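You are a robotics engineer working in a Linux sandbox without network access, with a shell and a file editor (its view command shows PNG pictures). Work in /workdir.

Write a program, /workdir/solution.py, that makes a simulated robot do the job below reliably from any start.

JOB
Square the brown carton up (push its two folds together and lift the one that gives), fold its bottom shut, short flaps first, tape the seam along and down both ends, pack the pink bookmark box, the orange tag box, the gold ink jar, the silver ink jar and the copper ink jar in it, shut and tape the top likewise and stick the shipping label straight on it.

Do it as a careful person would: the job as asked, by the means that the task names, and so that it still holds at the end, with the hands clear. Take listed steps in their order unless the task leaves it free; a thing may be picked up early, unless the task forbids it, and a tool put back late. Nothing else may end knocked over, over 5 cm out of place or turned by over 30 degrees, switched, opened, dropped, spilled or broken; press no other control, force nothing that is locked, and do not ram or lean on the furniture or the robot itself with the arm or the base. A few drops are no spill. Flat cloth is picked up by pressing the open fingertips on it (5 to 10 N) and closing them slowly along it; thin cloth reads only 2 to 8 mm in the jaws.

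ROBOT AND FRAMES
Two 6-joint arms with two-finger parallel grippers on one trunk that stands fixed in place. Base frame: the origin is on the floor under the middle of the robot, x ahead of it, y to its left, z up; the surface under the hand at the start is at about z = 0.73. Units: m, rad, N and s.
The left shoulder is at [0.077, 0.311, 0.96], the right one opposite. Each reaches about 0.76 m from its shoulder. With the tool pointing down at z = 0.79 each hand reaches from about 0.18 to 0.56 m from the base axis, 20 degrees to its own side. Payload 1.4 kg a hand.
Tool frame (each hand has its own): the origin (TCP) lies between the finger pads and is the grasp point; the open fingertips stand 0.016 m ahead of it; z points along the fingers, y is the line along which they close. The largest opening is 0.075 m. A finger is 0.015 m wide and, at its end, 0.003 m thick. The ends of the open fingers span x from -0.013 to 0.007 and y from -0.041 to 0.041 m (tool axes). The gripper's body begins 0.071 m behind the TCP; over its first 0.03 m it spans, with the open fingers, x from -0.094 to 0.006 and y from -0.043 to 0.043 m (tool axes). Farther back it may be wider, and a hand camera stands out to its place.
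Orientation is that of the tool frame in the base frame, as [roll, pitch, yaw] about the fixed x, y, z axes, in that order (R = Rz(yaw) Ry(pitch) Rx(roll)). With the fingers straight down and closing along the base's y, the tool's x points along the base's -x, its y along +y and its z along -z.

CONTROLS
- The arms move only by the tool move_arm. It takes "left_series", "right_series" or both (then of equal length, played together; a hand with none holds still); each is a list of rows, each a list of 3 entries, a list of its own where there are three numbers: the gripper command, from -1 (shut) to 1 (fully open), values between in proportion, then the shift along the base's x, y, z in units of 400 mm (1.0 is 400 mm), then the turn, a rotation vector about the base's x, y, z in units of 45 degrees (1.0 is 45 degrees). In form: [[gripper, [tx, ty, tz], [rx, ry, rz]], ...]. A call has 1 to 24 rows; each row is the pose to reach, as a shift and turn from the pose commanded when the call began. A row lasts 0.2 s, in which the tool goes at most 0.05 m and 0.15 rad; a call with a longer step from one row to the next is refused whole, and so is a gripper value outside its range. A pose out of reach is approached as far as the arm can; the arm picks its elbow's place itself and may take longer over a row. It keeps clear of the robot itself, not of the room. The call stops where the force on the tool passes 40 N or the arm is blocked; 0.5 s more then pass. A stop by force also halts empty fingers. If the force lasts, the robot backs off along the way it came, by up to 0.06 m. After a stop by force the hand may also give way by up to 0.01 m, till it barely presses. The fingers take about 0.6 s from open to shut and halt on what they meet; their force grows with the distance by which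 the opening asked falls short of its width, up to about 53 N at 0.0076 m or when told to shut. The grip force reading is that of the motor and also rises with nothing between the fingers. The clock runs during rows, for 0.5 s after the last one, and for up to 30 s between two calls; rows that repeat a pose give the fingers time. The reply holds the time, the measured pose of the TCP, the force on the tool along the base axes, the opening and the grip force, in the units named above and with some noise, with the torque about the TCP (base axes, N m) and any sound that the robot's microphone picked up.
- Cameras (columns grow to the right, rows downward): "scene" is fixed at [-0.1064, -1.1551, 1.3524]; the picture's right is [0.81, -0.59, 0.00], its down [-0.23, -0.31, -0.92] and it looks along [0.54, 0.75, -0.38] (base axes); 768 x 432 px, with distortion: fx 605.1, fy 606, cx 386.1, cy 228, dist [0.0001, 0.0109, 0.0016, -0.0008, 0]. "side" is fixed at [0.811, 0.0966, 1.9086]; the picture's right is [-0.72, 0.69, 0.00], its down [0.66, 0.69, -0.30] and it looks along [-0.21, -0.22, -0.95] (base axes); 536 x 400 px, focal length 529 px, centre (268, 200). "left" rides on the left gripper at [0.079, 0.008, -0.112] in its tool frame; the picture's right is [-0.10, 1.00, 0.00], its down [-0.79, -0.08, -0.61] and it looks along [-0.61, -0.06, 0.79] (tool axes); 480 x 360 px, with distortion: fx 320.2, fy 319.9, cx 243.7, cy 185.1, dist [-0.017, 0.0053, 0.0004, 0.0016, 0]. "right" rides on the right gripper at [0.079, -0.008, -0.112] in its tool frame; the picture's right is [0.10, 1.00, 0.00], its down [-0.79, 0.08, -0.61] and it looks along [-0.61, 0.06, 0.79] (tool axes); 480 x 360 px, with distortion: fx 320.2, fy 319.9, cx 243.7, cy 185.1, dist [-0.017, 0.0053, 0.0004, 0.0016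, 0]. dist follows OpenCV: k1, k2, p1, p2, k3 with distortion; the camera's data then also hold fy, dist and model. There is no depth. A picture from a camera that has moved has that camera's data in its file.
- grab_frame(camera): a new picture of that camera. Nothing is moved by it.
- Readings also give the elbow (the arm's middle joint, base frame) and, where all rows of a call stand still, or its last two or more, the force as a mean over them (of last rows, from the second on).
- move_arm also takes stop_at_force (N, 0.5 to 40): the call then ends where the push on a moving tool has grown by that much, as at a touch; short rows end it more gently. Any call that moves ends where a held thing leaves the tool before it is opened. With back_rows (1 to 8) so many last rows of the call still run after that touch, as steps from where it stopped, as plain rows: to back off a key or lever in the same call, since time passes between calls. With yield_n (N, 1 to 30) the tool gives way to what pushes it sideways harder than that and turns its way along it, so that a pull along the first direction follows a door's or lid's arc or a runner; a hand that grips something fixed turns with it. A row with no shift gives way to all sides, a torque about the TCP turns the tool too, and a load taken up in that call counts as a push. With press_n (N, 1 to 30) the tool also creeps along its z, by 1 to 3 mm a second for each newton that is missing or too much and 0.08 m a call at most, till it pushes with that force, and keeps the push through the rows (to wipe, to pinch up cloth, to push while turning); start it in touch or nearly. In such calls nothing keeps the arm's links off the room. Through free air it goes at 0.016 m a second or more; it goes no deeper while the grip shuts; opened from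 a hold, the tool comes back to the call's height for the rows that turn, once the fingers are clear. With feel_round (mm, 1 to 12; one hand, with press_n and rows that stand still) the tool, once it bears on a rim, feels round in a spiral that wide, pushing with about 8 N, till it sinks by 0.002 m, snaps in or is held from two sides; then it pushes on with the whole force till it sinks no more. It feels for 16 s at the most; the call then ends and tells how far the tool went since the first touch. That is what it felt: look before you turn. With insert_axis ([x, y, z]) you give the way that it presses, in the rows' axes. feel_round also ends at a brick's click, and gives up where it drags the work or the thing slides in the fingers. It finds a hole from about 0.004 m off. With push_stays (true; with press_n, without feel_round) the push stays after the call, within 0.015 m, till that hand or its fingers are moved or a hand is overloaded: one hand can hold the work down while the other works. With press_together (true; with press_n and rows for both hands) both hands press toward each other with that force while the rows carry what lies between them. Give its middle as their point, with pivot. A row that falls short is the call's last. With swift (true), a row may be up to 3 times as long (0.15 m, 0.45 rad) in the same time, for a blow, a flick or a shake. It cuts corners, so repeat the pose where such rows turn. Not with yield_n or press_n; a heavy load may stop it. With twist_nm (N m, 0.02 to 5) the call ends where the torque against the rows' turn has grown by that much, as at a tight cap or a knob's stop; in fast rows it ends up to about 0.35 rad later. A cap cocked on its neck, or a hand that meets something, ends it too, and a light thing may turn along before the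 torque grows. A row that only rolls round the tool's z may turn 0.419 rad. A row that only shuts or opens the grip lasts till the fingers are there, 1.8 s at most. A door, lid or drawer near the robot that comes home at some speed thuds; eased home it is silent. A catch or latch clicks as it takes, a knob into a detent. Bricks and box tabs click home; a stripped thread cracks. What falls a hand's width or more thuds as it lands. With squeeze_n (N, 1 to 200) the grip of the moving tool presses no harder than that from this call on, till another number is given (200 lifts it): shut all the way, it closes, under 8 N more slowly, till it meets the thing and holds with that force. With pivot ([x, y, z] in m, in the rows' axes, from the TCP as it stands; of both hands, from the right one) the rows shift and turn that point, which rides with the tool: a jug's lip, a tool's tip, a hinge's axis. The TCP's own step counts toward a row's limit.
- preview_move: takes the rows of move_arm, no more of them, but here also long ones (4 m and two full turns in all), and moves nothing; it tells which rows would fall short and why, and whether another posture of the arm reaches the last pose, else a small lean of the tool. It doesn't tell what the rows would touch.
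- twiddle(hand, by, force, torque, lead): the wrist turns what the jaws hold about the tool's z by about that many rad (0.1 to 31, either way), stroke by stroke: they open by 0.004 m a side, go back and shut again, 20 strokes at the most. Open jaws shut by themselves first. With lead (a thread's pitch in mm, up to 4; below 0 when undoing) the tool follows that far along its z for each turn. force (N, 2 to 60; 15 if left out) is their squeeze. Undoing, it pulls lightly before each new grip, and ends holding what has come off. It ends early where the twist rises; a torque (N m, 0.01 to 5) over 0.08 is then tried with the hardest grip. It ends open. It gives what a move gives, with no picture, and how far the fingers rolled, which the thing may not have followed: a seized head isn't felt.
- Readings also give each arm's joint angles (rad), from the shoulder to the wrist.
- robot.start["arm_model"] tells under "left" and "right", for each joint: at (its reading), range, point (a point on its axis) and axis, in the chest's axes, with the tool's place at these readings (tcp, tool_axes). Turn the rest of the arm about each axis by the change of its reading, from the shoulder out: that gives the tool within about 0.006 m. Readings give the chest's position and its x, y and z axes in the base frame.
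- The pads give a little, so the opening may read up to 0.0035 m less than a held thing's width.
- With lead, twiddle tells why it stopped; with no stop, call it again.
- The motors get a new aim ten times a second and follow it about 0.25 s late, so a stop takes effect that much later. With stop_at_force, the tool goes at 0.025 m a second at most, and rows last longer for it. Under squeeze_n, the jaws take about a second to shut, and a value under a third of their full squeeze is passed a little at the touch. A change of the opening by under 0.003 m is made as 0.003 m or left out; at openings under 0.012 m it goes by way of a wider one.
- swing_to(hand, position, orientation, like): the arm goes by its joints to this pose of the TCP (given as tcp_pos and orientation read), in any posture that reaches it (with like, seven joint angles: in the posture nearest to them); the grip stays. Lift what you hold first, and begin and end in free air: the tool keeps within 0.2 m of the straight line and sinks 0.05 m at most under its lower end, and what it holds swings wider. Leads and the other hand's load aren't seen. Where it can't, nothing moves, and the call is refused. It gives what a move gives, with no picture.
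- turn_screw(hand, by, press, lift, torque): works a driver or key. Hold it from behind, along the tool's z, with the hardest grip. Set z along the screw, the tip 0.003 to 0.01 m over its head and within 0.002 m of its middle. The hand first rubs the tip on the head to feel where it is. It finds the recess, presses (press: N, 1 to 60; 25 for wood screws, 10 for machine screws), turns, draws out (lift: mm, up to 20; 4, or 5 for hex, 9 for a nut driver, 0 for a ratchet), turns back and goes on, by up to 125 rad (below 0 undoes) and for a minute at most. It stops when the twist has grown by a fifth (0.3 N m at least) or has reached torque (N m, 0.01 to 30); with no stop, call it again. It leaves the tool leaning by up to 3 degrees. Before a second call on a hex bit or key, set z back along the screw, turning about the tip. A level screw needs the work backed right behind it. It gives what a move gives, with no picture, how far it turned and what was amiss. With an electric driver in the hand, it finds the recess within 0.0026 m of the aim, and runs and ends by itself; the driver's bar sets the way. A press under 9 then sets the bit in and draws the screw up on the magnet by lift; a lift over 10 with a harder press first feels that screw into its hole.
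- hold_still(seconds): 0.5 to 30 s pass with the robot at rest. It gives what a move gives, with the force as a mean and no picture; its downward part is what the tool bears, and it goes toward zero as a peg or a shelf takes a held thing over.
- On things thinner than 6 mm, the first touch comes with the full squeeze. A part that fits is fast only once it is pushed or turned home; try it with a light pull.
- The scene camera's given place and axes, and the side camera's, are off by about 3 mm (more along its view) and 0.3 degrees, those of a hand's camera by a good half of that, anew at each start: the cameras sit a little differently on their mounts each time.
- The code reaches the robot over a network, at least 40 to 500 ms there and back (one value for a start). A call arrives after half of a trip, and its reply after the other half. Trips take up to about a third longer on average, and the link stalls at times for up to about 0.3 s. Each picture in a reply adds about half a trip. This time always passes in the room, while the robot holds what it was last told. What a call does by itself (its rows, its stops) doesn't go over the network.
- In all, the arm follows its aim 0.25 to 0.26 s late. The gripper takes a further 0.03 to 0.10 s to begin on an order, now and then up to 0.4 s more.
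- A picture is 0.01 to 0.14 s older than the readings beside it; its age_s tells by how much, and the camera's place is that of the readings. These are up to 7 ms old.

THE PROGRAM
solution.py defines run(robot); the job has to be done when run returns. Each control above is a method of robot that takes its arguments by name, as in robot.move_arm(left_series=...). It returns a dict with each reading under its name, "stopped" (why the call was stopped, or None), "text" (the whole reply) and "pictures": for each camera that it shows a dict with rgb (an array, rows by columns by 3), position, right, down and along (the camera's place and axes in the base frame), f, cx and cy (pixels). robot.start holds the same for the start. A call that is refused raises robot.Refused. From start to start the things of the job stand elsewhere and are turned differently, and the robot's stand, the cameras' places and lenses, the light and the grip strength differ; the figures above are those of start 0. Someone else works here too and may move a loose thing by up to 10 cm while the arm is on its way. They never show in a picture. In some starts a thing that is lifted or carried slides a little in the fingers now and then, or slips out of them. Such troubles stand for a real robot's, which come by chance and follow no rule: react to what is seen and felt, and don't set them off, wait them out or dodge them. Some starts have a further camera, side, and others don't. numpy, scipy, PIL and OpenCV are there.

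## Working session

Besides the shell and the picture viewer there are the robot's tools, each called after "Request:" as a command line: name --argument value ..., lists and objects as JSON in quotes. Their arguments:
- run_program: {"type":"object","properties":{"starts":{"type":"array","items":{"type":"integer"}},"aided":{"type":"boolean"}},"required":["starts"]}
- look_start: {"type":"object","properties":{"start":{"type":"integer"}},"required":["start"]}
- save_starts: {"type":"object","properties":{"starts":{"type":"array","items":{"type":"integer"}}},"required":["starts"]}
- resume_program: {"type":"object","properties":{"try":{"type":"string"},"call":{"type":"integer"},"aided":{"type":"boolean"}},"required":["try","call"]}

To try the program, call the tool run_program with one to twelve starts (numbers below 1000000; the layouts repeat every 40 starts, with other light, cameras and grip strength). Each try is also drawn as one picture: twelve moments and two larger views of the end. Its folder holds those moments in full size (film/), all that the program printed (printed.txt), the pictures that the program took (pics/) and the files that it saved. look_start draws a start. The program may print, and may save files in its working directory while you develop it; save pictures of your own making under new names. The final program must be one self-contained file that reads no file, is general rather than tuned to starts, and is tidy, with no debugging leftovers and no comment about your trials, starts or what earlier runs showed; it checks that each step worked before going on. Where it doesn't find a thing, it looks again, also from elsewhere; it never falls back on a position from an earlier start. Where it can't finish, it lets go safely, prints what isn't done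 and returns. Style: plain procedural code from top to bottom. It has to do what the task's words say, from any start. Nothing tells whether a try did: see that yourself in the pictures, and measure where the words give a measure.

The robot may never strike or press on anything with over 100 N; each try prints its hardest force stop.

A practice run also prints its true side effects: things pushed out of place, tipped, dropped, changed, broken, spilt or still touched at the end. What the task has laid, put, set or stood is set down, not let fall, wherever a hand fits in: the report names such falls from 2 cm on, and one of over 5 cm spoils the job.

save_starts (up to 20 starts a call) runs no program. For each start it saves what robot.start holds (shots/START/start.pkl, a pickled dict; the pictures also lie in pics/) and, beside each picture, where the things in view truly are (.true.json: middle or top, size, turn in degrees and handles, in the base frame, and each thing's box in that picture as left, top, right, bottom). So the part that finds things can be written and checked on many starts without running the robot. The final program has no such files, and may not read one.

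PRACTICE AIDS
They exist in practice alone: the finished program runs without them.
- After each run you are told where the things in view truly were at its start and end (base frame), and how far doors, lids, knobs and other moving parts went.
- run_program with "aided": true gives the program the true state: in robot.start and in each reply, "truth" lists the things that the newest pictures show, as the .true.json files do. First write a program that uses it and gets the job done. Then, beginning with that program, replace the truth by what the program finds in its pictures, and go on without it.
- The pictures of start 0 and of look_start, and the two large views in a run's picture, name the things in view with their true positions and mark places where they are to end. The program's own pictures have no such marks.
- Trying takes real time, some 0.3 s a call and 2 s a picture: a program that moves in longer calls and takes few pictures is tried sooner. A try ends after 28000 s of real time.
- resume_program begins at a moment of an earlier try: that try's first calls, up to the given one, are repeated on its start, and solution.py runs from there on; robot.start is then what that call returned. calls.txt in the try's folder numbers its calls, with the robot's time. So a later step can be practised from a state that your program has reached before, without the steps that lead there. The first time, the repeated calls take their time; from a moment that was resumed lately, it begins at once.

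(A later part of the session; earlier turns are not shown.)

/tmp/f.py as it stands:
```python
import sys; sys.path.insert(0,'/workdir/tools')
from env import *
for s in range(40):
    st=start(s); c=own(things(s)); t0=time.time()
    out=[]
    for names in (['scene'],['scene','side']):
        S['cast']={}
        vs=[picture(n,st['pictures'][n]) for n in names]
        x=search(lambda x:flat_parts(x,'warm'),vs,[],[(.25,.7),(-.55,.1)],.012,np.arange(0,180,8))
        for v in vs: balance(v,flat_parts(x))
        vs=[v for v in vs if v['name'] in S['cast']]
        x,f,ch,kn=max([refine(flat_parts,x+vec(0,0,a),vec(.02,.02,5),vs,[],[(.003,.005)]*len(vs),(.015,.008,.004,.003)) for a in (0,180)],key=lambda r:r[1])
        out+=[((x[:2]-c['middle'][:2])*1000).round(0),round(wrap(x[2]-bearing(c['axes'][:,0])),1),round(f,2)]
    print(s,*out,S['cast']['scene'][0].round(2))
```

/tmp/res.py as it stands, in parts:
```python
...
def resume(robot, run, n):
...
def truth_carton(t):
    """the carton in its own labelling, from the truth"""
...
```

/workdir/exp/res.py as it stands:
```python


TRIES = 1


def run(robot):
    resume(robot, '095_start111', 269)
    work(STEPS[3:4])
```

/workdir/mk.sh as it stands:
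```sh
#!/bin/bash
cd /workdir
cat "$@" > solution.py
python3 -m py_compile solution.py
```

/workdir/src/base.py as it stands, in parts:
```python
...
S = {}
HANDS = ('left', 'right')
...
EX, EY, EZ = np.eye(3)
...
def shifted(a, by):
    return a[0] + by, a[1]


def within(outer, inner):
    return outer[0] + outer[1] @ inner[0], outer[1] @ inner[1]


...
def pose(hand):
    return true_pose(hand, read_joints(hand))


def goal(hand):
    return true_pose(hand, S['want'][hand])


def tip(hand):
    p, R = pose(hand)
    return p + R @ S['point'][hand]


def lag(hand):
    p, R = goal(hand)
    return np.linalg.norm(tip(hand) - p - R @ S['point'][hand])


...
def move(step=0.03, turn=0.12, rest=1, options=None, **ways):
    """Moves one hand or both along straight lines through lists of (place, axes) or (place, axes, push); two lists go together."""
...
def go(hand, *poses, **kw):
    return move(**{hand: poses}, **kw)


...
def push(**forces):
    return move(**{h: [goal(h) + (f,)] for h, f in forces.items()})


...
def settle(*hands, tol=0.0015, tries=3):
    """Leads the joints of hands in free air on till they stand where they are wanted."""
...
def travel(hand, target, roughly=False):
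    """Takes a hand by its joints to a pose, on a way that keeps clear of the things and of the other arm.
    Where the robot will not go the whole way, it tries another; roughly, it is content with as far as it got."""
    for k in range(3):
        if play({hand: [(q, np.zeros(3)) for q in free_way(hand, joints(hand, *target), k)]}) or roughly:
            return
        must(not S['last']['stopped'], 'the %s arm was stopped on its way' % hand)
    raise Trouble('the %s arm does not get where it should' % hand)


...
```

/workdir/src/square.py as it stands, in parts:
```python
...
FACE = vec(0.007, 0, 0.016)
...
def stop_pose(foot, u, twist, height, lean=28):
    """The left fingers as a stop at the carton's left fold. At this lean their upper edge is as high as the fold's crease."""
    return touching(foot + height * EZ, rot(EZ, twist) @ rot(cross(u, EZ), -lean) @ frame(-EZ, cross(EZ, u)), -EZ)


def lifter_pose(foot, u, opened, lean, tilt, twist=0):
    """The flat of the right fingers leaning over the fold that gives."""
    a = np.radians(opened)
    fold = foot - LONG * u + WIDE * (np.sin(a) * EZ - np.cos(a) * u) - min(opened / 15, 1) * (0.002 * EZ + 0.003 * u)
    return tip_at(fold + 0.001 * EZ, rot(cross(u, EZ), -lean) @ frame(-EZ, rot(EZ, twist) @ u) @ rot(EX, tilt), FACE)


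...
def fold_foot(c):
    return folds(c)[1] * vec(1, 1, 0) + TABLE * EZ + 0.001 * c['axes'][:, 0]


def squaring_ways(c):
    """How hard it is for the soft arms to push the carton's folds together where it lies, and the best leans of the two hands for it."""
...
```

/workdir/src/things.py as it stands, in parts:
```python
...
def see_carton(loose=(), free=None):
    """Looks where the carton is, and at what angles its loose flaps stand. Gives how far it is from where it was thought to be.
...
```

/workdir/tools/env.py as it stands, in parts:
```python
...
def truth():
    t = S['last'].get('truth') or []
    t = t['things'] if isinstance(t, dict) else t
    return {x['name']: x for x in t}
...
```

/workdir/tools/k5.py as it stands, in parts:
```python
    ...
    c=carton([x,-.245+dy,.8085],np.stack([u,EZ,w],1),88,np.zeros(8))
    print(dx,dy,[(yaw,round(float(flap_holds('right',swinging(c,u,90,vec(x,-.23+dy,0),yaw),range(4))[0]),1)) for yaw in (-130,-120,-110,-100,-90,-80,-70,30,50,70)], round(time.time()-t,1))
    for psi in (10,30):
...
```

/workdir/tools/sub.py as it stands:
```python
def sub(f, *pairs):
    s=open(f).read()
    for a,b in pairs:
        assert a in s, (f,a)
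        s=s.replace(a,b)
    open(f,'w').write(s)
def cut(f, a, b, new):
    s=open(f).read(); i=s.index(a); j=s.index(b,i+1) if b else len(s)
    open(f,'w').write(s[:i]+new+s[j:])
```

```bash
cd /workdir && cat exp/common.py r.sh m.sh; grep -n "STEP\|^square \|^hard\|MARK" runs/103_start256/log.txt | head -20; grep -v "travel\|aim " runs/103_start256/log.txt | grep -m1 -A16 "^square " | cut -c1-140
```

```text
SIDES = ('front', 'left', 'back', 'right')
NAMES = {'pink': 'pink bookmark box', 'orange': 'orange tag box', 'gold': 'gold ink jar', 'silver': 'silver ink jar', 'copper': 'copper ink jar'}

def yawed(deg):
    return rot(EZ, deg)

def truth_carton(t):
    """the carton in its own labelling, from the truth"""
    c = S.get('own') or carton([0, 0, 0], np.eye(3), 2, np.zeros(8))
    c = carton([0, 0, 0], np.eye(3), c['opened'], c['flaps'].copy())
    for n, s, o in (('back', -1, 180), ('left', 1, 0), ('right', 1, 0)):
        if 'brown carton %s wall' % n in t: c['opened'] = o + s * t['brown carton %s wall' % n]['now']
    names = ['brown carton %s wall' % s for s in SIDES] + ['brown carton %s %s flap' % (s, e) for e in ('bottom', 'top') for s in SIDES]
    names[0] = 'brown carton'
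    for k in range(8):
        if names[4 + k] in t: c['flaps'][k] = t[names[4 + k]]['now']
    P, Q = [], []
    for i, (n, b) in enumerate(zip(names, plates(c))):
        if n in t:
            P.append(b[0]); Q.append(t[n]['centre'])
            if i > 3: P.append(hinge(c, i - 4)[0]); Q.append(t[n]['pivot'])
    if len(P) < 4: return None
    P, Q = np.array(P), np.array(Q)
    R = Rotation.align_vectors(Q - Q.mean(0), P - P.mean(0))[0].as_matrix()
    c.update(axes=R, middle=Q.mean(0) - R @ P.mean(0))
    S['own'] = c
    return c

def true_x(name, t=None):
    t = S.get('seen', {}) if t is None else t
    if name == 'flat':
        c = truth_carton(t)
        return None if c is None else vec(*c['middle'][:2], bearing(c['axes'][:, 0]))
    full = {'gun': 'red tape gun', 'label': 'shipping label', **NAMES}.get(name)
    if full in t:
        x = t[full]; p = vec(*x['centre'])
        if name == 'gun': p = p + yawed(x['yaw']) @ vec(.039, .005, 0)
        return vec(p[0], p[1], x['yaw'] + (90 if name == 'label' else 0))

def error(name, x):
    t = true_x(name)
    return '' if t is None else 'ERR %.0f %.0f %.0f' % (*(1000 * (x - t)[:2]), 0 if name in JARS else wrap(x[2] - t[2], 360 if name in ('gun', 'flat') else 180))

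def judge(c, found, i, views):
    t = truth_carton(S.get('fresh', {}))
    text = ''
    if t is not None:
        flip = np.diag(c['axes'].T @ t['axes']).round()
        text = 'ERR %s rot %s open %.0f flaps %s' % ((1000 * (c['middle'] - t['middle'])).round(0), np.degrees(rotvec(c['axes'] @ t['axes'].T)).round(0), c['opened'] - t['opened'], t['flaps'].round(0))
    log('  see #%d' % S.get('n', 0), i, [v['name'][:2] for v in views], 'found %.2f' % found, (1000 * c['middle']).round(0), 'yaw %.0f open %.0f' % (bearing(c['axes'][:, 0]), c['opened']), c['flaps'].round(0), text)
    return c
#!/bin/bash
# r.sh run n first last : builds a program that resumes there with these steps
cd /workdir; cat > exp/res.py <<E


TRIES = ${5:-2}


def run(robot):
    resume(robot, '$1', $2)
    work(STEPS[$3:$4])
E
./m.sh res
#!/bin/bash
cd /workdir; ./mk.sh src/base.py src/dbg.py src/carton.py exp/common.py $(for f in see things survey square turn flaps gun pack label main; do [ -f src/$f.py ] && echo src/$f.py; done) exp/$1.py
1:STEP finding the things None 0.0
98:MARK finding the things 51
99:STEP squaring the carton up 51 134.2
146:square 0 (0, 0) cost 0.6
165:hard 27
197:STEP squaring the carton up 104 232.7
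243:square 0 (0, 0) cost 0.6
262:hard 27
320:MARK squaring the carton up 171
321:STEP standing it on its top 171 354.7
362:MARK standing it on its top 202
363:STEP shutting and taping the bottom 202 437.8
427:MARK creased 252
473:MARK first 292
517:MARK shut 327
578:MARK steady 362
649:MARK shutting and taping the bottom 400
650:STEP turning the carton over 400 802.2
725:MARK turning the carton over 450
726:STEP packing the pink bookmark box 450 924.6
square 0 (0, 0) cost 0.6
  #74 l [447. -14. 771.] e [-2.  2.  0.] F [-5.  2.  1.] w0.0/42 
  #75 r [ 376. -418.  768.] e [-1. -1. -3.] F [-1. -1.  0.] w0.0/43 
  flat [ 0.4126 -0.217  80.0649] 0.79 ERR -9 -9 -1
  #78 l [446. -17. 742.] e [-1.  3.  3.] F [0. 0. 1.] w0.0/42 
  #78 r [ 374. -414.  737.] e [-4. -2. -3.] F [ 0. -1.  2.] w0.0/43 
  #79 l [448. -20. 741.] e [1. 0. 2.] F [-6.  3.  2.] w0.0/43 
  #79 r [ 379. -412.  739.] e [ 1. -0. -1.] F [-4.  0.  0.] w0.0/44 
  #80 l [450. -21. 740.] e [ 2. -1.  1.] F [-6.  3.  2.] w0.0/42 
  #80 r [ 379. -411.  740.] e [1. 1. 0.] F [-1.  0. -1.] w0.0/43 
  #81 l [448. -22. 728.] e [ 1. -0. -1.] F [-1.  2.  5.] w0.0/42 
  #81 r [ 382. -410.  734.] e [4. 2. 2.] F [ 0. -0.  1.] w0.0/43 
  #82 l [448. -21. 726.] e [ 1.  0. -3.] F [-4.  4. 10.] w0.0/42 
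  #83 r [ 380. -383.  731.] e [-3.  3. -1.] F [ 1. -1. -1.] w0.0/43 
  #84 l [448. -23. 727.] e [ 0. -1. -2.] F [-3.  7. 10.] w0.0/43 
  #84 r [ 380. -380.  731.] e [-3.  6. -1.] F [ 0. -6.  0.] w0.0/43 
  #85 r [ 388. -380.  753.] e [5. 1. 2.] F [-2. -9. -2.] w0.0/43 
```

```bash
cd /workdir && cat > exp/fs.py <<'E'


TRIES = 1
VARIANTS = [(28, 12, 0.02), (36, 12, 0.02), (22, 12, 0.02), (44, 12, 0.02), (28, 4, 0.02), (36, 4, 0.02), (28, 12, 0.008), (36, -3, 0.012)]


def op():
    t = truth_carton(truth())
    return t['opened'] if t else -1


def measure(slean, llean, rise, twist, spin):
    c = S['carton']
    u = c['axes'][:, 0]
    foot = fold_foot(c) + 0.004 * u
    lifter = lambda lean, by: shifted(lifter_pose(foot, u, 0, lean, *spin), by)
    S['grip'] = {hand: -1 for hand in HANDS}
    S['point']['right'] = FACE
    move(left=[stop_pose(foot + 0.008 * u, u, twist, 0.008, slean)], right=[lifter(llean, 0.009 * EZ - 0.02 * u)], step=0.015)
    settle(*HANDS, tries=2)
    move(left=[stop_pose(foot, u, twist, -0.002, slean) + (-3 * EZ,)], right=[lifter(llean, 0.001 * EZ - 0.02 * u)], step=0.003)
    push(left=-8 * EZ)
    go('right', lifter(llean, 0.001 * EZ), step=0.003)
    push(left=-4 * u - 8 * EZ, right=7 * u)
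    ahead = u * ((tip('right') - within(goal('right'), (FACE, np.eye(3)))[0]) @ u)
    go('right', lifter(llean, ahead + rise * EZ), step=0.005)
    start, res = op(), 'none'
    for f in np.arange(12, 33, 1.5):
        ok = push(left=(4 - f) * u - 10 * EZ, right=f * u)
        if op() > start + 1.5 or not ok:
            res = '%.1f %s read %.1f op %.1f' % (f, 'gave' if op() > start + 1.5 else 'blocked', -np.dot(S['last']['right_wrist_force'], u), op())
            break
    zl, zr = pose('left')[1][:, 2], pose('right')[1][:, 2]
    print('RESULT', slean, llean, rise, 'start %.1f' % start, res, 'leans %.0f %.0f' % (np.degrees(np.arcsin(-zl @ u)), np.degrees(np.arcsin(-zr @ u))))
    if ok:
        push(left=-4 * u - 8 * EZ, right=5 * u)
    go('right', lifter(llean, ahead + 0.002 * EZ) + (3 * u,), step=0.005)
    move(left=[stop_pose(foot + 0.01 * u, u, twist, 0.02, slean) + (0 * u,)], right=[lifter(llean, 0.006 * EZ - 0.02 * u) + (0 * u,)], step=0.01)
    go('right', lifter(llean, 0.045 * EZ - 0.02 * u))
    if op() > 2.2:
        go('right', lifter(llean, 0.045 * EZ + 0.05 * u))
        go('right', lifter(llean, 0.008 * EZ + 0.05 * u) + (-3 * EZ,), step=0.008, rest=3)
        go('right', lifter(llean, 0.045 * EZ + 0.05 * u) + (0 * u,))
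        go('right', lifter(llean, 0.045 * EZ - 0.03 * u))
    go('left', stop_pose(foot + 0.015 * u, u, twist, 0.04, slean))
    see_carton()


def run(robot):
    resume(robot, RUN, N)
    u, (cost, twist, spin) = S['carton']['axes'][:, 0], squaring_ways(S['carton'])
    foot = fold_foot(S['carton'])
    travel('left', stop_pose(foot + 0.018 * u, u, twist, 0.04))
    travel('right', shifted(lifter_pose(foot, u, 0, 12, *spin), 0.04 * EZ - 0.02 * u))
    for v in VARIANTS:
        measure(*v, twist, spin)


RUN, N = '103_start256', 73
E
./m.sh fs; grep -B6 -m1 "^square " runs/103_start256/log.txt | cut -c1-150; sed -n 70,76p runs/103_start256/calls.txt | cut -c1-100
```

```text
travel left 0.001 [0.022 0.065]
  #70 l [335. -11. 917.] e [-2. -0. -3.] F [ 2. -3.  0.] w0.0/42 
  flat [ 0.4127 -0.2167 79.9058] 0.83 ERR -18 -16 -4
travel left 0.036 [0.065 0.068]
  #73 l [386. 357. 990.] e [ 1. -0. -0.] F [ 0. -0. -1.] w0.0/42 
squaring here 0.6 there 0.5 [ 0.4057 -0.2262 80.    ]
square 0 (0, 0) cost 0.6
70 173.0 s move_arm
71 173.2 s grab_frame
72 173.6 s grab_frame
73 177.4 s move_arm
74 180.9 s move_arm
75 183.1 s move_arm
76 183.3 s grab_frame
```

Request:
resume_program --try "103_start256" --call 73 --aided true

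```text
start 256: the program ran to its end; ended at 455 s after 195 calls; force stops 0; side effects: none; picture: runs/104_start256/film.png
truly, at the start (base frame, m): brown carton middle [0.479, -0.11, 0.732], turned -77.0 degrees; pink bookmark box middle [0.437, 0.147, 0.746], turned -88.0 degrees; brown carton inside top [0.435, -0.12, 0.808], turned -77.0 degrees; orange tag box middle [0.522, 0.15, 0.75], turned -88.0 degrees; gold ink jar middle [0.597, 0.217, 0.754], turned -88.0 degrees; silver ink jar middle [0.6, 0.153, 0.754], turned -88.0 degrees; copper ink jar middle [0.603, 0.089, 0.754], turned -88.0 degrees; shipping label middle [0.744, 0.092, 0.805], turned -87.0 degrees; brown carton left bottom flap middle [0.388, -0.095, 0.738], turned to 0.0 degrees (shut 90.0, open 0.0); brown carton front bottom flap middle [0.392, -0.13, 0.732], turned to 0.0 degrees (shut 90.0, open 0.0); brown carton left wall middle [0.471, -0.076, 0.738], turned to 2.0 degrees (shut 90.0, open 0.0); brown carton back bottom flap middle [0.426, -0.276, 0.741], turned to 0.0 degrees (shut 90.0, open 0.0); brown carton right bottom flap middle [0.437, -0.309, 0.734], turned to -0.0 degrees (shut 90.0, open 0.0); brown carton back wall middle [0.512, -0.256, 0.741], turned to 178.0 degrees (shut 90.0, open 0.0); brown carton left top flap middle [0.554, -0.057, 0.738], turned to 0.0 degrees (shut 90.0, open 0.0); brown carton front top flap middle [0.566, -0.09, 0.732], turned to 0.0 degrees (shut 90.0, open 0.0)
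truly, at the end (base frame, m): brown carton middle [0.442, -0.068, 0.732], turned -94.0 degrees; pink bookmark box middle [0.445, 0.173, 0.746], turned -96.0 degrees; brown carton inside top [0.398, -0.065, 0.808], turned -94.0 degrees; orange tag box middle [0.53, 0.166, 0.75], turned -96.0 degrees; gold ink jar middle [0.614, 0.222, 0.754], turned -96.0 degrees; silver ink jar middle [0.608, 0.159, 0.754], turned -96.0 degrees; copper ink jar middle [0.601, 0.095, 0.754], turned -96.0 degrees; shipping label middle [0.744, 0.092, 0.805], turned -87.0 degrees; brown carton right wall middle [0.428, -0.253, 0.734], turned to 2.0 degrees (shut 90.0, open 0.0); brown carton left wall middle [0.445, -0.033, 0.738], turned to 2.0 degrees (shut 90.0, open 0.0); order tray middle [0.525, 0.168, 0.735], turned -96.0 degrees; brown carton right bottom flap middle [0.343, -0.246, 0.734], turned to 0.1 degrees (shut 90.0, open 0.0); brown carton left top flap middle [0.53, -0.04, 0.738], turned to 0.0 degrees (shut 90.0, open 0.0); brown carton back wall middle [0.431, -0.218, 0.741], turned to 178.0 degrees (shut 90.0, open 0.0); brown carton right top flap middle [0.513, -0.259, 0.734], turned to 0.0 degrees (shut 90.0, open 0.0); brown carton back bottom flap middle [0.342, -0.211, 0.741], turned to 0.0 degrees (shut 90.0, open 0.0)
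truly, parts that move: brown carton left bottom flap turns from 90 (shut) to 0 (open) degrees: 0 at the start, 0 to 0.1 on the way, 0.1 at the end; brown carton front bottom flap turns from 90 (shut) to 0 (open) degrees: 0 at the start, 0 to 0.1 on the way, 0.1 at the end; brown carton left wall turns from 90 (shut) to 0 (open) degrees: 2 at the start, 2 to 11.3 on the way, 2 at the end; brown carton back bottom flap turns from 90 (shut) to 0 (open) degrees: 0 at the start, 0 to 0 on the way, 0 at the end; brown carton right bottom flap turns from 90 (shut) to 0 (open) degrees: -0 at the start, -0 to 0.1 on the way, 0.1 at the end; brown carton back wall turns from 90 (shut) to 0 (open) degrees: 178 at the start, 168.7 to 178 on the way, 178 at the end; brown carton left top flap turns from 90 (shut) to 0 (open) degrees: 0 at the start, 0 to 0 on the way, 0 at the end; brown carton front top flap turns from 90 (shut) to 0 (open) degrees: 0 at the start, 0 to 0.1 on the way, 0.1 at the end
RESULT 28 12 0.02 start 2.0 30.0 blocked read 2.1 op 2.0 leans 28 12
RESULT 36 12 0.02 start 2.0 21.0 gave read 17.4 op 10.9 leans 35 10
RESULT 22 12 0.02 start 2.0 22.5 gave read 21.0 op 11.3 leans 22 11
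RESULT 44 12 0.02 start 2.0 19.5 gave read 18.3 op 9.7 leans 43 10
RESULT 28 4 0.02 start 2.0 30.0 blocked read 1.5 op 2.0 leans 27 3
RESULT 36 4 0.02 start 2.0 18.0 gave read 18.2 op 8.9 leans 36 3
RESULT 28 12 0.008 start 2.0 24.0 gave read 22.8 op 5.1 leans 28 11
RESULT 36 -3 0.012 start 2.0 none leans 49 -34
```

```bash
cd /workdir && sed -i 's/^VARIANTS = .*/VARIANTS = [(s, l, 0.02) for _ in range(2) for s, l in ((28, 12), (35, 12), (41, 12), (47, 12), (41, 7))]/' exp/fs.py && sed -i "s/foot = fold_foot(c) + 0.004 \* u/foot = fold_foot(c) + 0.0 * u/" exp/fs.py && for r in 265 257 268; do grep -B3 -m1 "^square " runs/103_start$r/log.txt | cut -c1-150; done; sed -i "s/^RUN, N = .*/RUN, N = '103_start265', 54/" exp/fs.py; ./m.sh fs
```

```text
travel left 0.034 [0.064 0.068]
  #53 l [385. 360. 989.] e [-0.  2. -1.] F [2. 0. 1.] w0.0/42 
squaring here 1.6 there 0.6 [ 0.36   -0.2033 85.    ]
square 0 (0, 0) cost 1.6
travel left 0.029 [0.059 0.068]
  #54 l [384. 359. 990.] e [-1.  2.  0.] F [4. 1. 1.] w0.0/40 
squaring here 3.4 there 3.9 [ 0.36   -0.3343 80.    ]
square 0 (20, 30) cost 3.4
travel left 0.02 [0.049 0.068]
  #78 l [382. 363. 990.] e [-3.  6.  0.] F [3. 1. 1.] w0.0/43 
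squaring here 4.7 there 4.5 [ 0.36   -0.3338 80.    ]
square 10 (20, 30) cost 4.7
```

```bash
cd /workdir && sed -i "s/^RUN, N = .*/RUN, N = '103_start265', 53/" exp/fs.py; ./m.sh fs
```

```text
(no output)
```

Request:
resume_program --try "103_start265" --call 53 --aided true

```text
start 265: the program crashed; ended at 315 s after 126 calls; force stops 0; side effects: order tray was pushed out of place; shirt basket was pushed out of place; picture: runs/105_start265/film.png
truly, at the start (base frame, m): brown carton middle [0.446, -0.14, 0.732], turned -101.0 degrees; pink bookmark box middle [0.385, 0.161, 0.746], turned -98.0 degrees; brown carton inside top [0.402, -0.132, 0.808], turned -101.0 degrees; orange tag box middle [0.469, 0.149, 0.75], turned -98.0 degrees; gold ink jar middle [0.556, 0.202, 0.754], turned -98.0 degrees; silver ink jar middle [0.546, 0.138, 0.754], turned -98.0 degrees; copper ink jar middle [0.537, 0.075, 0.754], turned -98.0 degrees; shipping label middle [0.674, 0.084, 0.805], turned -84.0 degrees; brown carton front bottom flap middle [0.359, -0.124, 0.732], turned to 0.0 degrees (shut 90.0, open 0.0); brown carton left bottom flap middle [0.369, -0.09, 0.738], turned to 0.0 degrees (shut 90.0, open 0.0); brown carton back bottom flap middle [0.331, -0.271, 0.741], turned to 0.0 degrees (shut 90.0, open 0.0); brown carton left wall middle [0.452, -0.105, 0.738], turned to 2.0 degrees (shut 90.0, open 0.0); brown carton back wall middle [0.419, -0.287, 0.741], turned to 178.0 degrees (shut 90.0, open 0.0); order tray middle [0.464, 0.15, 0.735], turned -98.0 degrees; brown carton right bottom flap middle [0.329, -0.306, 0.734], turned to -0.0 degrees (shut 90.0, open 0.0); brown carton right wall middle [0.412, -0.322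, 0.734], turned to 2.0 degrees (shut 90.0, open 0.0)
truly, at the end (base frame, m): pink bookmark box middle [0.442, 0.388, 0.746], turned -101.0 degrees; brown carton inside top [0.466, 0.174, 0.808], turned -101.0 degrees; orange tag box middle [0.526, 0.371, 0.75], turned -101.0 degrees; gold ink jar middle [0.616, 0.42, 0.754], turned -101.0 degrees; copper ink jar middle [0.608, 0.281, 0.754], turned 169.0 degrees; shipping label middle [0.674, 0.084, 0.805], turned -84.0 degrees; brown carton left wall middle [0.517, 0.2, 0.738], turned to 2.0 degrees (shut 90.0, open 0.0); brown carton front bottom flap middle [0.423, 0.183, 0.732], turned to 0.2 degrees (shut 90.0, open 0.0); brown carton left bottom flap middle [0.434, 0.216, 0.738], turned to 0.1 degrees (shut 90.0, open 0.0); brown carton front top flap middle [0.597, 0.148, 0.732], turned to 0.1 degrees (shut 90.0, open 0.0); brown carton left top flap middle [0.6, 0.183, 0.738], turned to 0.0 degrees (shut 90.0, open 0.0); brown carton back wall middle [0.481, 0.018, 0.741], turned to 178.0 degrees (shut 90.0, open 0.0); brown carton back bottom flap middle [0.393, 0.036, 0.741], turned to 0.1 degrees (shut 90.0, open 0.0); brown carton back top flap middle [0.568, 0.001, 0.741], turned to 0.2 degrees (shut 90.0, open 0.0); brown carton right wall middle [0.474, -0.016, 0.734], turned to 2.0 degrees (shut 90.0, open 0.0); brown carton right bottom flap middle [0.39, 0.001, 0.735], turned to 0.3 degrees (shut 90.0, open 0.0)
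truly, parts that move: brown carton front bottom flap turns from 90 (shut) to 0 (open) degrees: 0 at the start, 0 to 0.2 on the way, 0.2 at the end; brown carton left bottom flap turns from 90 (shut) to 0 (open) degrees: 0 at the start, 0 to 0.1 on the way, 0.1 at the end; brown carton back bottom flap turns from 90 (shut) to 0 (open) degrees: 0 at the start, 0 to 0.1 on the way, 0.1 at the end; brown carton left wall turns from 90 (shut) to 0 (open) degrees: 2 at the start, 2 to 11.3 on the way, 2 at the end; brown carton back wall turns from 90 (shut) to 0 (open) degrees: 178 at the start, 168.7 to 178 on the way, 178 at the end; brown carton right bottom flap turns from 90 (shut) to 0 (open) degrees: -0 at the start, -0.1 to 0.3 on the way, 0.3 at the end; brown carton right wall turns from 90 (shut) to 0 (open) degrees: 2 at the start, 2 to 11.3 on the way, 2 at the end; brown carton left top flap turns from 90 (shut) to 0 (open) degrees: 0 at the start, 0 to 0 on the way, 0 at the end
RESULT 28 12 0.02 start 2.0 21.0 gave read 19.0 op 10.6 leans 28 10
RESULT 35 12 0.02 start 2.0 21.0 gave read 19.3 op 11.3 leans 35 10
RESULT 41 12 0.02 start 2.0 19.5 gave read 16.6 op 9.1 leans 41 11
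RESULT 47 12 0.02 start 2.0 none leans 55 -21
RESULT 41 7 0.02 start 2.0 none leans 56 -29
Traceback (most recent call last):
  File "solution.py", line 2581, in run
    measure(*v, twist, spin)
    ~~~~~~~^^^^^^^^^^^^^^^^^
  File "solution.py", line 2544, in measure
    move(left=[stop_pose(foot + 0.008 * u, u, twist, 0.008, slean)], right=[lifter(llean, 0.009 * EZ - 0.02 * u)], step=0.015)
    ~~~~^^^^^^^^^^^^^^^^^^^^^^^^^^^^^^^^^^^^^^^^^^^^^^^^^^^^^^^^^^^^^^^^^^^^^^^^^^^^^^^^^^^^^^^^^^^^^^^^^^^^^^^^^^^^^^^^^^^^^^
  File "solution.py", line 292, in move
    return play({h: path + path[-1:] * rest for h, path in plan.items()}, **(options or {}))
  File "solution.py", line 232, in play
    raise Trouble('a pose is out of the %s arm\'s reach' % h)
<run_path>.Trouble: a pose is out of the left arm's reach
```

```bash
cd /workdir && python3 - <<'E'
exec(open('tools/sub.py').read())
sub('exp/fs.py', ("move(left=[stop_pose(foot + 0.008 * u, u, twist, 0.008, slean)]", "move(left=[stop_pose(foot + 0.014 * u, u, twist, 0.008, slean)]"),
 ("    move(left=[stop_pose(foot, u, twist, -0.002, slean) + (-3 * EZ,)], right", "    move(left=[stop_pose(foot + 0.012 * u, u, twist, -0.002, slean) + (-2 * EZ,), stop_pose(foot, u, twist, -0.002, slean) + (-2 * EZ - 2 * u,)], right"),
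 ("    for f in np.arange(12, 33, 1.5):", "    for f in np.arange(15, 33, 1.5):"),
 ("        if op() > start + 1.5 or not ok:", "        if lag('right') > 0.03:\n            res = 'slipped'\n            break\n        if op() > start + 1.5 or not ok:"),
 ("((28, 12), (35, 12), (41, 12), (47, 12), (41, 7))", "((28, 12), (34, 12), (39, 12), (44, 12))"), ("range(2)", "range(3)"))
E
./m.sh fs
```

```text
(no output)
```

Request:
resume_program --try "103_start265" --call 53 --aided true

```text
start 265: the program crashed; ended at 390 s after 175 calls; force stops 0; side effects: order tray was pushed out of place; shirt basket was pushed out of place; picture: runs/106_start265/film.png
truly, at the start (base frame, m): brown carton middle [0.446, -0.14, 0.732], turned -101.0 degrees; pink bookmark box middle [0.385, 0.161, 0.746], turned -98.0 degrees; brown carton inside top [0.402, -0.132, 0.808], turned -101.0 degrees; orange tag box middle [0.469, 0.149, 0.75], turned -98.0 degrees; gold ink jar middle [0.556, 0.202, 0.754], turned -98.0 degrees; silver ink jar middle [0.546, 0.138, 0.754], turned -98.0 degrees; copper ink jar middle [0.537, 0.075, 0.754], turned -98.0 degrees; shipping label middle [0.674, 0.084, 0.805], turned -84.0 degrees; brown carton front bottom flap middle [0.359, -0.124, 0.732], turned to 0.0 degrees (shut 90.0, open 0.0); brown carton left bottom flap middle [0.369, -0.09, 0.738], turned to 0.0 degrees (shut 90.0, open 0.0); brown carton back bottom flap middle [0.331, -0.271, 0.741], turned to 0.0 degrees (shut 90.0, open 0.0); brown carton left wall middle [0.452, -0.105, 0.738], turned to 2.0 degrees (shut 90.0, open 0.0); brown carton back wall middle [0.419, -0.287, 0.741], turned to 178.0 degrees (shut 90.0, open 0.0); order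 tray middle [0.464, 0.15, 0.735], turned -98.0 degrees; brown carton right bottom flap middle [0.329, -0.306, 0.734], turned to -0.0 degrees (shut 90.0, open 0.0); brown carton right wall middle [0.412, -0.322, 0.734], turned to 2.0 degrees (shut 90.0, open 0.0)
truly, at the end (base frame, m): brown carton middle [0.48, 0.093, 0.732], turned -105.0 degrees; pink bookmark box middle [0.458, 0.311, 0.746], turned -105.0 degrees; brown carton inside top [0.437, 0.105, 0.808], turned -105.0 degrees; orange tag box middle [0.543, 0.293, 0.75], turned -105.0 degrees; gold ink jar middle [0.63, 0.308, 0.754], turned -108.0 degrees; silver ink jar middle [0.614, 0.228, 0.754], turned -108.0 degrees; copper ink jar middle [0.597, 0.164, 0.758], turned 9.0 degrees; shipping label middle [0.674, 0.084, 0.805], turned -84.0 degrees; brown carton left wall middle [0.49, 0.127, 0.738], turned to 2.0 degrees (shut 90.0, open 0.0); brown carton left bottom flap middle [0.408, 0.15, 0.738], turned to -0.1 degrees (shut 90.0, open 0.0); brown carton front bottom flap middle [0.395, 0.117, 0.732], turned to 0.4 degrees (shut 90.0, open 0.0); brown carton left top flap middle [0.572, 0.105, 0.738], turned to 0.4 degrees (shut 90.0, open 0.0); brown carton front top flap middle [0.566, 0.07, 0.732], turned to 0.0 degrees (shut 90.0, open 0.0); order tray middle [0.534, 0.296, 0.735], turned -105.0 degrees; brown carton right wall middle [0.431, -0.085, 0.734], turned to 2.0 degrees (shut 90.0, open 0.0); brown carton right top flap middle [0.513, -0.108, 0.734], turned to -0.1 degrees (shut 90.0, open 0.0)
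truly, parts that move: brown carton front bottom flap turns from 90 (shut) to 0 (open) degrees: 0 at the start, 0 to 0.4 on the way, 0.4 at the end; brown carton left bottom flap turns from 90 (shut) to 0 (open) degrees: 0 at the start, -0.1 to 0 on the way, -0.1 at the end; brown carton back bottom flap turns from 90 (shut) to 0 (open) degrees: 0 at the start, 0 to 0.1 on the way, 0.1 at the end; brown carton left wall turns from 90 (shut) to 0 (open) degrees: 2 at the start, 2 to 11.5 on the way, 2 at the end; brown carton back wall turns from 90 (shut) to 0 (open) degrees: 178 at the start, 168.5 to 178 on the way, 178 at the end; brown carton right bottom flap turns from 90 (shut) to 0 (open) degrees: -0 at the start, -0.1 to 0.1 on the way, 0.1 at the end; brown carton right wall turns from 90 (shut) to 0 (open) degrees: 2 at the start, 2 to 11.5 on the way, 2 at the end; brown carton right top flap turns from 90 (shut) to 0 (open) degrees: -0 at the start, -0.1 to -0 on the way, -0.1 at the end
RESULT 28 12 0.02 start 2.0 21.0 gave read 18.9 op 5.2 leans 27 11
RESULT 34 12 0.02 start 2.0 25.5 gave read 21.1 op 11.5 leans 34 11
RESULT 39 12 0.02 start 2.0 24.0 gave read 22.5 op 10.8 leans 38 11
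RESULT 44 12 0.02 start 2.0 slipped leans 47 5
RESULT 28 12 0.02 start 2.0 24.0 gave read 20.6 op 5.3 leans 26 10
RESULT 34 12 0.02 start 2.0 slipped leans 42 1
RESULT 39 12 0.02 start 2.0 28.5 blocked read 1.9 op 2.0 leans 39 12
RESULT 44 12 0.02 start 2.0 slipped leans 53 -11
Traceback (most recent call last):
  File "solution.py", line 2584, in run
    measure(*v, twist, spin)
    ~~~~~~~^^^^^^^^^^^^^^^^^
  File "solution.py", line 2544, in measure
    move(left=[stop_pose(foot + 0.014 * u, u, twist, 0.008, slean)], right=[lifter(llean, 0.009 * EZ - 0.02 * u)], step=0.015)
    ~~~~^^^^^^^^^^^^^^^^^^^^^^^^^^^^^^^^^^^^^^^^^^^^^^^^^^^^^^^^^^^^^^^^^^^^^^^^^^^^^^^^^^^^^^^^^^^^^^^^^^^^^^^^^^^^^^^^^^^^^^
  File "solution.py", line 292, in move
    return play({h: path + path[-1:] * rest for h, path in plan.items()}, **(options or {}))
  File "solution.py", line 232, in play
    raise Trouble('a pose is out of the %s arm\'s reach' % h)
<run_path>.Trouble: a pose is out of the right arm's reach
```

```bash
cd /workdir && python3 - <<'E'
exec(open('tools/sub.py').read())
cut('exp/fs.py', "def measure(", "def run(", '''def measure(slean, llean, rise, twist, spin):
    c = S['carton']
    u = c['axes'][:, 0]
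    foot = fold_foot(c) + 0.012 * u
    lifter = lambda lean, by: shifted(lifter_pose(foot, u, 0, lean, *spin), by)
    S['grip'] = {hand: -1 for hand in HANDS}
    S['point']['right'] = FACE
    move(left=[stop_pose(foot + 0.002 * u, u, twist, 0.008, slean)], right=[lifter(llean, 0.009 * EZ - 0.026 * u)], step=0.015)
    settle(*HANDS, tries=2)
    move(left=[stop_pose(foot, u, twist, -0.002, slean) + (-3 * EZ,)], right=[lifter(llean, 0.001 * EZ - 0.026 * u)], step=0.003)
    push(left=-8 * EZ)
    go('right', lifter(llean, 0.001 * EZ), step=0.003)
    push(left=-4 * u - 8 * EZ, right=7 * u)
    ahead = u * ((tip('right') - within(goal('right'), (FACE, np.eye(3)))[0]) @ u)
    go('right', lifter(llean, ahead + rise * EZ), step=0.005)
    start, res = op(), 'none'
    for f in np.arange(15, 27.1, 3):
        ok = push(left=(4 - f) * u - 10 * EZ, right=f * u)
        if lag('right') > 0.03:
            res = 'slipped'
            break
        if op() > start + 1.5 or not ok:
            res = '%.1f %s read %.1f op %.1f' % (f, 'gave' if op() > start + 1.5 else 'blocked', -np.dot(S['last']['right_wrist_force'], u), op())
            break
    print('RESULT', slean, llean, rise, 'start %.1f' % start, res)
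    if ok:
        push(left=-4 * u - 8 * EZ, right=5 * u)
    go('right', lifter(llean, ahead + 0.002 * EZ) + (3 * u,), step=0.005)
    go('right', lifter(llean, 0.006 * EZ - 0.04 * u) + (0 * u,), step=0.01)
    go('left', stop_pose(foot, u, twist, -0.001, 10) + (-1.5 * EZ,), stop_pose(foot - 0.012 * u, u, twist, -0.001, 10) + (-1.5 * EZ - 1.5 * u,), step=0.005)
    go('left', stop_pose(foot + 0.01 * u, u, twist, 0.02, slean) + (0 * u,))
    go('right', lifter(llean, 0.045 * EZ - 0.04 * u))
    if op() > 2.2:
        go('right', lifter(llean, 0.045 * EZ + 0.05 * u))
        go('right', lifter(llean, 0.008 * EZ + 0.05 * u) + (-3 * EZ,), step=0.008, rest=3)
        go('right', lifter(llean, 0.045 * EZ + 0.05 * u) + (0 * u,))
        go('right', lifter(llean, 0.045 * EZ - 0.04 * u))
    go('left', stop_pose(foot + 0.015 * u, u, twist, 0.04, slean))
    see_carton()


''')
sub('exp/fs.py', ("((28, 12), (34, 12), (39, 12), (44, 12))", "((28, 12), (34, 12), (39, 12), (34, 7))"), ("range(3)", "range(4)"))
E
./m.sh fs
```

```text
(no output)
```

Request:
resume_program --try "103_start265" --call 53 --aided true

```text
start 265: the program crashed; ended at 174 s after 17 calls; force stops 0; side effects: carton is still touched; picture: runs/107_start265/film.png
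truly, at the start (base frame, m): brown carton middle [0.446, -0.14, 0.732], turned -101.0 degrees; pink bookmark box middle [0.385, 0.161, 0.746], turned -98.0 degrees; brown carton inside top [0.402, -0.132, 0.808], turned -101.0 degrees; orange tag box middle [0.469, 0.149, 0.75], turned -98.0 degrees; gold ink jar middle [0.556, 0.202, 0.754], turned -98.0 degrees; silver ink jar middle [0.546, 0.138, 0.754], turned -98.0 degrees; copper ink jar middle [0.537, 0.075, 0.754], turned -98.0 degrees; shipping label middle [0.674, 0.084, 0.805], turned -84.0 degrees; brown carton front bottom flap middle [0.359, -0.124, 0.732], turned to 0.0 degrees (shut 90.0, open 0.0); brown carton left bottom flap middle [0.369, -0.09, 0.738], turned to 0.0 degrees (shut 90.0, open 0.0); brown carton back bottom flap middle [0.331, -0.271, 0.741], turned to 0.0 degrees (shut 90.0, open 0.0); brown carton left wall middle [0.452, -0.105, 0.738], turned to 2.0 degrees (shut 90.0, open 0.0); brown carton back wall middle [0.419, -0.287, 0.741], turned to 178.0 degrees (shut 90.0, open 0.0); order tray middle [0.464, 0.15, 0.735], turned -98.0 degrees; brown carton right bottom flap middle [0.329, -0.306, 0.734], turned to -0.0 degrees (shut 90.0, open 0.0); brown carton right wall middle [0.412, -0.322, 0.734], turned to 2.0 degrees (shut 90.0, open 0.0)
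truly, at the end (base frame, m): pink bookmark box middle [0.385, 0.161, 0.746], turned -98.0 degrees; brown carton inside top [0.407, -0.117, 0.808], turned -100.0 degrees; orange tag box middle [0.469, 0.149, 0.75], turned -98.0 degrees; gold ink jar middle [0.556, 0.202, 0.754], turned -98.0 degrees; silver ink jar middle [0.546, 0.138, 0.754], turned -98.0 degrees; copper ink jar middle [0.537, 0.075, 0.754], turned -98.0 degrees; shipping label middle [0.674, 0.084, 0.805], turned -84.0 degrees; brown carton left wall middle [0.457, -0.09, 0.738], turned to 2.0 degrees (shut 90.0, open 0.0); brown carton left bottom flap middle [0.373, -0.075, 0.738], turned to 0.0 degrees (shut 90.0, open 0.0); brown carton left top flap middle [0.541, -0.105, 0.738], turned to 0.0 degrees (shut 90.0, open 0.0); brown carton right wall middle [0.418, -0.307, 0.734], turned to 2.0 degrees (shut 90.0, open 0.0); brown carton right bottom flap middle [0.335, -0.292, 0.734], turned to -0.0 degrees (shut 90.0, open 0.0); brown carton front bottom flap middle [0.363, -0.109, 0.732], turned to 0.0 degrees (shut 90.0, open 0.0); brown carton right top flap middle [0.502, -0.321, 0.734], turned to -0.0 degrees (shut 90.0, open 0.0); brown carton front top flap middle [0.538, -0.14, 0.732], turned to 0.0 degrees (shut 90.0, open 0.0); brown carton back wall middle [0.424, -0.272, 0.741], turned to 178.0 degrees (shut 90.0, open 0.0)
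truly, parts that move: brown carton front bottom flap turns from 90 (shut) to 0 (open) degrees: 0 at the start, 0 to 0 on the way, 0 at the end; brown carton left bottom flap turns from 90 (shut) to 0 (open) degrees: 0 at the start, 0 to 0 on the way, 0 at the end; brown carton back bottom flap turns from 90 (shut) to 0 (open) degrees: 0 at the start, 0 to 0 on the way, 0 at the end; brown carton left wall turns from 90 (shut) to 0 (open) degrees: 2 at the start, 2 to 10.4 on the way, 2 at the end; brown carton back wall turns from 90 (shut) to 0 (open) degrees: 178 at the start, 169.6 to 178 on the way, 178 at the end; brown carton right bottom flap turns from 90 (shut) to 0 (open) degrees: -0 at the start, -0 to -0 on the way, -0 at the end; brown carton right wall turns from 90 (shut) to 0 (open) degrees: 2 at the start, 2 to 10.4 on the way, 2 at the end; brown carton right top flap turns from 90 (shut) to 0 (open) degrees: -0 at the start, -0 to -0 on the way, -0 at the end
RESULT 28 12 0.02 start 2.0 21.0 gave read 20.1 op 10.1
Traceback (most recent call last):
  File "solution.py", line 2585, in run
    measure(*v, twist, spin)
    ~~~~~~~^^^^^^^^^^^^^^^^^
  File "solution.py", line 2566, in measure
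    go('left', stop_pose(foot, u, twist, -0.001, 10) + (-1.5 * EZ,), stop_pose(foot - 0.012 * u, u, twist, -0.001, 10) + (-1.5 * EZ - 1.5 * u,), step=0.005)
    ~~^^^^^^^^^^^^^^^^^^^^^^^^^^^^^^^^^^^^^^^^^^^^^^^^^^^^^^^^^^^^^^^^^^^^^^^^^^^^^^^^^^^^^^^^^^^^^^^^^^^^^^^^^^^^^^^^^^^^^^^^^^^^^^^^^^^^^^^^^^^^^^^^^^^^^^
  File "solution.py", line 296, in go
    return move(**{hand: poses}, **kw)
  File "solution.py", line 292, in move
    return play({h: path + path[-1:] * rest for h, path in plan.items()}, **(options or {}))
  File "solution.py", line 232, in play
    raise Trouble('a pose is out of the %s arm\'s reach' % h)
<run_path>.Trouble: a pose is out of the left arm's reach
```

```bash
cd /workdir && sed -i 's/twist, -0.001, 10)/twist, -0.001, 25)/g' exp/fs.py && ./m.sh fs
```

```text
(no output)
```

Request:
resume_program --try "103_start265" --call 53 --aided true

```text
start 265: the program crashed; ended at 302 s after 104 calls; force stops 0; side effects: carton is still touched; picture: runs/108_start265/film.png
truly, at the start (base frame, m): brown carton middle [0.446, -0.14, 0.732], turned -101.0 degrees; pink bookmark box middle [0.385, 0.161, 0.746], turned -98.0 degrees; brown carton inside top [0.402, -0.132, 0.808], turned -101.0 degrees; orange tag box middle [0.469, 0.149, 0.75], turned -98.0 degrees; gold ink jar middle [0.556, 0.202, 0.754], turned -98.0 degrees; silver ink jar middle [0.546, 0.138, 0.754], turned -98.0 degrees; copper ink jar middle [0.537, 0.075, 0.754], turned -98.0 degrees; shipping label middle [0.674, 0.084, 0.805], turned -84.0 degrees; brown carton front bottom flap middle [0.359, -0.124, 0.732], turned to 0.0 degrees (shut 90.0, open 0.0); brown carton left bottom flap middle [0.369, -0.09, 0.738], turned to 0.0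 degrees (shut 90.0, open 0.0); brown carton back bottom flap middle [0.331, -0.271, 0.741], turned to 0.0 degrees (shut 90.0, open 0.0); brown carton left wall middle [0.452, -0.105, 0.738], turned to 2.0 degrees (shut 90.0, open 0.0); brown carton back wall middle [0.419, -0.287, 0.741], turned to 178.0 degrees (shut 90.0, open 0.0); order tray middle [0.464, 0.15, 0.735], turned -98.0 degrees; brown carton right bottom flap middle [0.329, -0.306, 0.734], turned to -0.0 degrees (shut 90.0, open 0.0); brown carton right wall middle [0.412, -0.322, 0.734], turned to 2.0 degrees (shut 90.0, open 0.0)
truly, at the end (base frame, m): brown carton middle [0.465, -0.108, 0.732], turned -102.0 degrees; pink bookmark box middle [0.386, 0.161, 0.746], turned -98.0 degrees; brown carton inside top [0.421, -0.098, 0.808], turned -102.0 degrees; orange tag box middle [0.47, 0.149, 0.75], turned -98.0 degrees; gold ink jar middle [0.556, 0.202, 0.754], turned -98.0 degrees; silver ink jar middle [0.547, 0.138, 0.754], turned -98.0 degrees; copper ink jar middle [0.544, 0.077, 0.754], turned -97.0 degrees; shipping label middle [0.674, 0.084, 0.805], turned -84.0 degrees; brown carton left wall middle [0.472, -0.073, 0.738], turned to 2.0 degrees (shut 90.0, open 0.0); brown carton left bottom flap middle [0.389, -0.056, 0.738], turned to 0.0 degrees (shut 90.0, open 0.0); brown carton right wall middle [0.427, -0.289, 0.734], turned to 2.0 degrees (shut 90.0, open 0.0); brown carton left top flap middle [0.555, -0.091, 0.738], turned to 0.0 degrees (shut 90.0, open 0.0); order tray middle [0.465, 0.15, 0.735], turned -98.0 degrees; brown carton right bottom flap middle [0.344, -0.271, 0.734], turned to -0.0 degrees (shut 90.0, open 0.0); brown carton front bottom flap middle [0.378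, -0.089, 0.732], turned to 0.1 degrees (shut 90.0, open 0.0); brown carton right top flap middle [0.51, -0.306, 0.734], turned to -0.0 degrees (shut 90.0, open 0.0)
truly, parts that move: brown carton front bottom flap turns from 90 (shut) to 0 (open) degrees: 0 at the start, 0 to 0.1 on the way, 0.1 at the end; brown carton left bottom flap turns from 90 (shut) to 0 (open) degrees: 0 at the start, 0 to 0 on the way, 0 at the end; brown carton back bottom flap turns from 90 (shut) to 0 (open) degrees: 0 at the start, 0 to 0 on the way, 0 at the end; brown carton left wall turns from 90 (shut) to 0 (open) degrees: 2 at the start, 2 to 11.1 on the way, 2 at the end; brown carton back wall turns from 90 (shut) to 0 (open) degrees: 178 at the start, 169 to 178 on the way, 177.4 at the end; brown carton right bottom flap turns from 90 (shut) to 0 (open) degrees: -0 at the start, -0 to -0 on the way, -0 at the end; brown carton right wall turns from 90 (shut) to 0 (open) degrees: 2 at the start, 2 to 11 on the way, 2 at the end; brown carton right top flap turns from 90 (shut) to 0 (open) degrees: -0 at the start, -0 to -0 on the way, -0 at the end
RESULT 28 12 0.02 start 2.0 24.0 gave read 22.6 op 10.0
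RESULT 34 12 0.02 start 2.0 none
RESULT 39 12 0.02 start 2.0 27.0 gave read 24.5 op 11.0
RESULT 34 7 0.02 start 2.0 none
RESULT 28 12 0.02 start 2.0 21.0 gave read 20.6 op 9.1
Traceback (most recent call last):
  File "solution.py", line 2585, in run
    measure(*v, twist, spin)
    ~~~~~~~^^^^^^^^^^^^^^^^^
  File "solution.py", line 2566, in measure
    go('left', stop_pose(foot, u, twist, -0.001, 25) + (-1.5 * EZ,), stop_pose(foot - 0.012 * u, u, twist, -0.001, 25) + (-1.5 * EZ - 1.5 * u,), step=0.005)
    ~~^^^^^^^^^^^^^^^^^^^^^^^^^^^^^^^^^^^^^^^^^^^^^^^^^^^^^^^^^^^^^^^^^^^^^^^^^^^^^^^^^^^^^^^^^^^^^^^^^^^^^^^^^^^^^^^^^^^^^^^^^^^^^^^^^^^^^^^^^^^^^^^^^^^^^^
  File "solution.py", line 296, in go
    return move(**{hand: poses}, **kw)
  File "solution.py", line 292, in move
    return play({h: path + path[-1:] * rest for h, path in plan.items()}, **(options or {}))
  File "solution.py", line 232, in play
    raise Trouble('a pose is out of the %s arm\'s reach' % h)
<run_path>.Trouble: a pose is out of the left arm's reach
```

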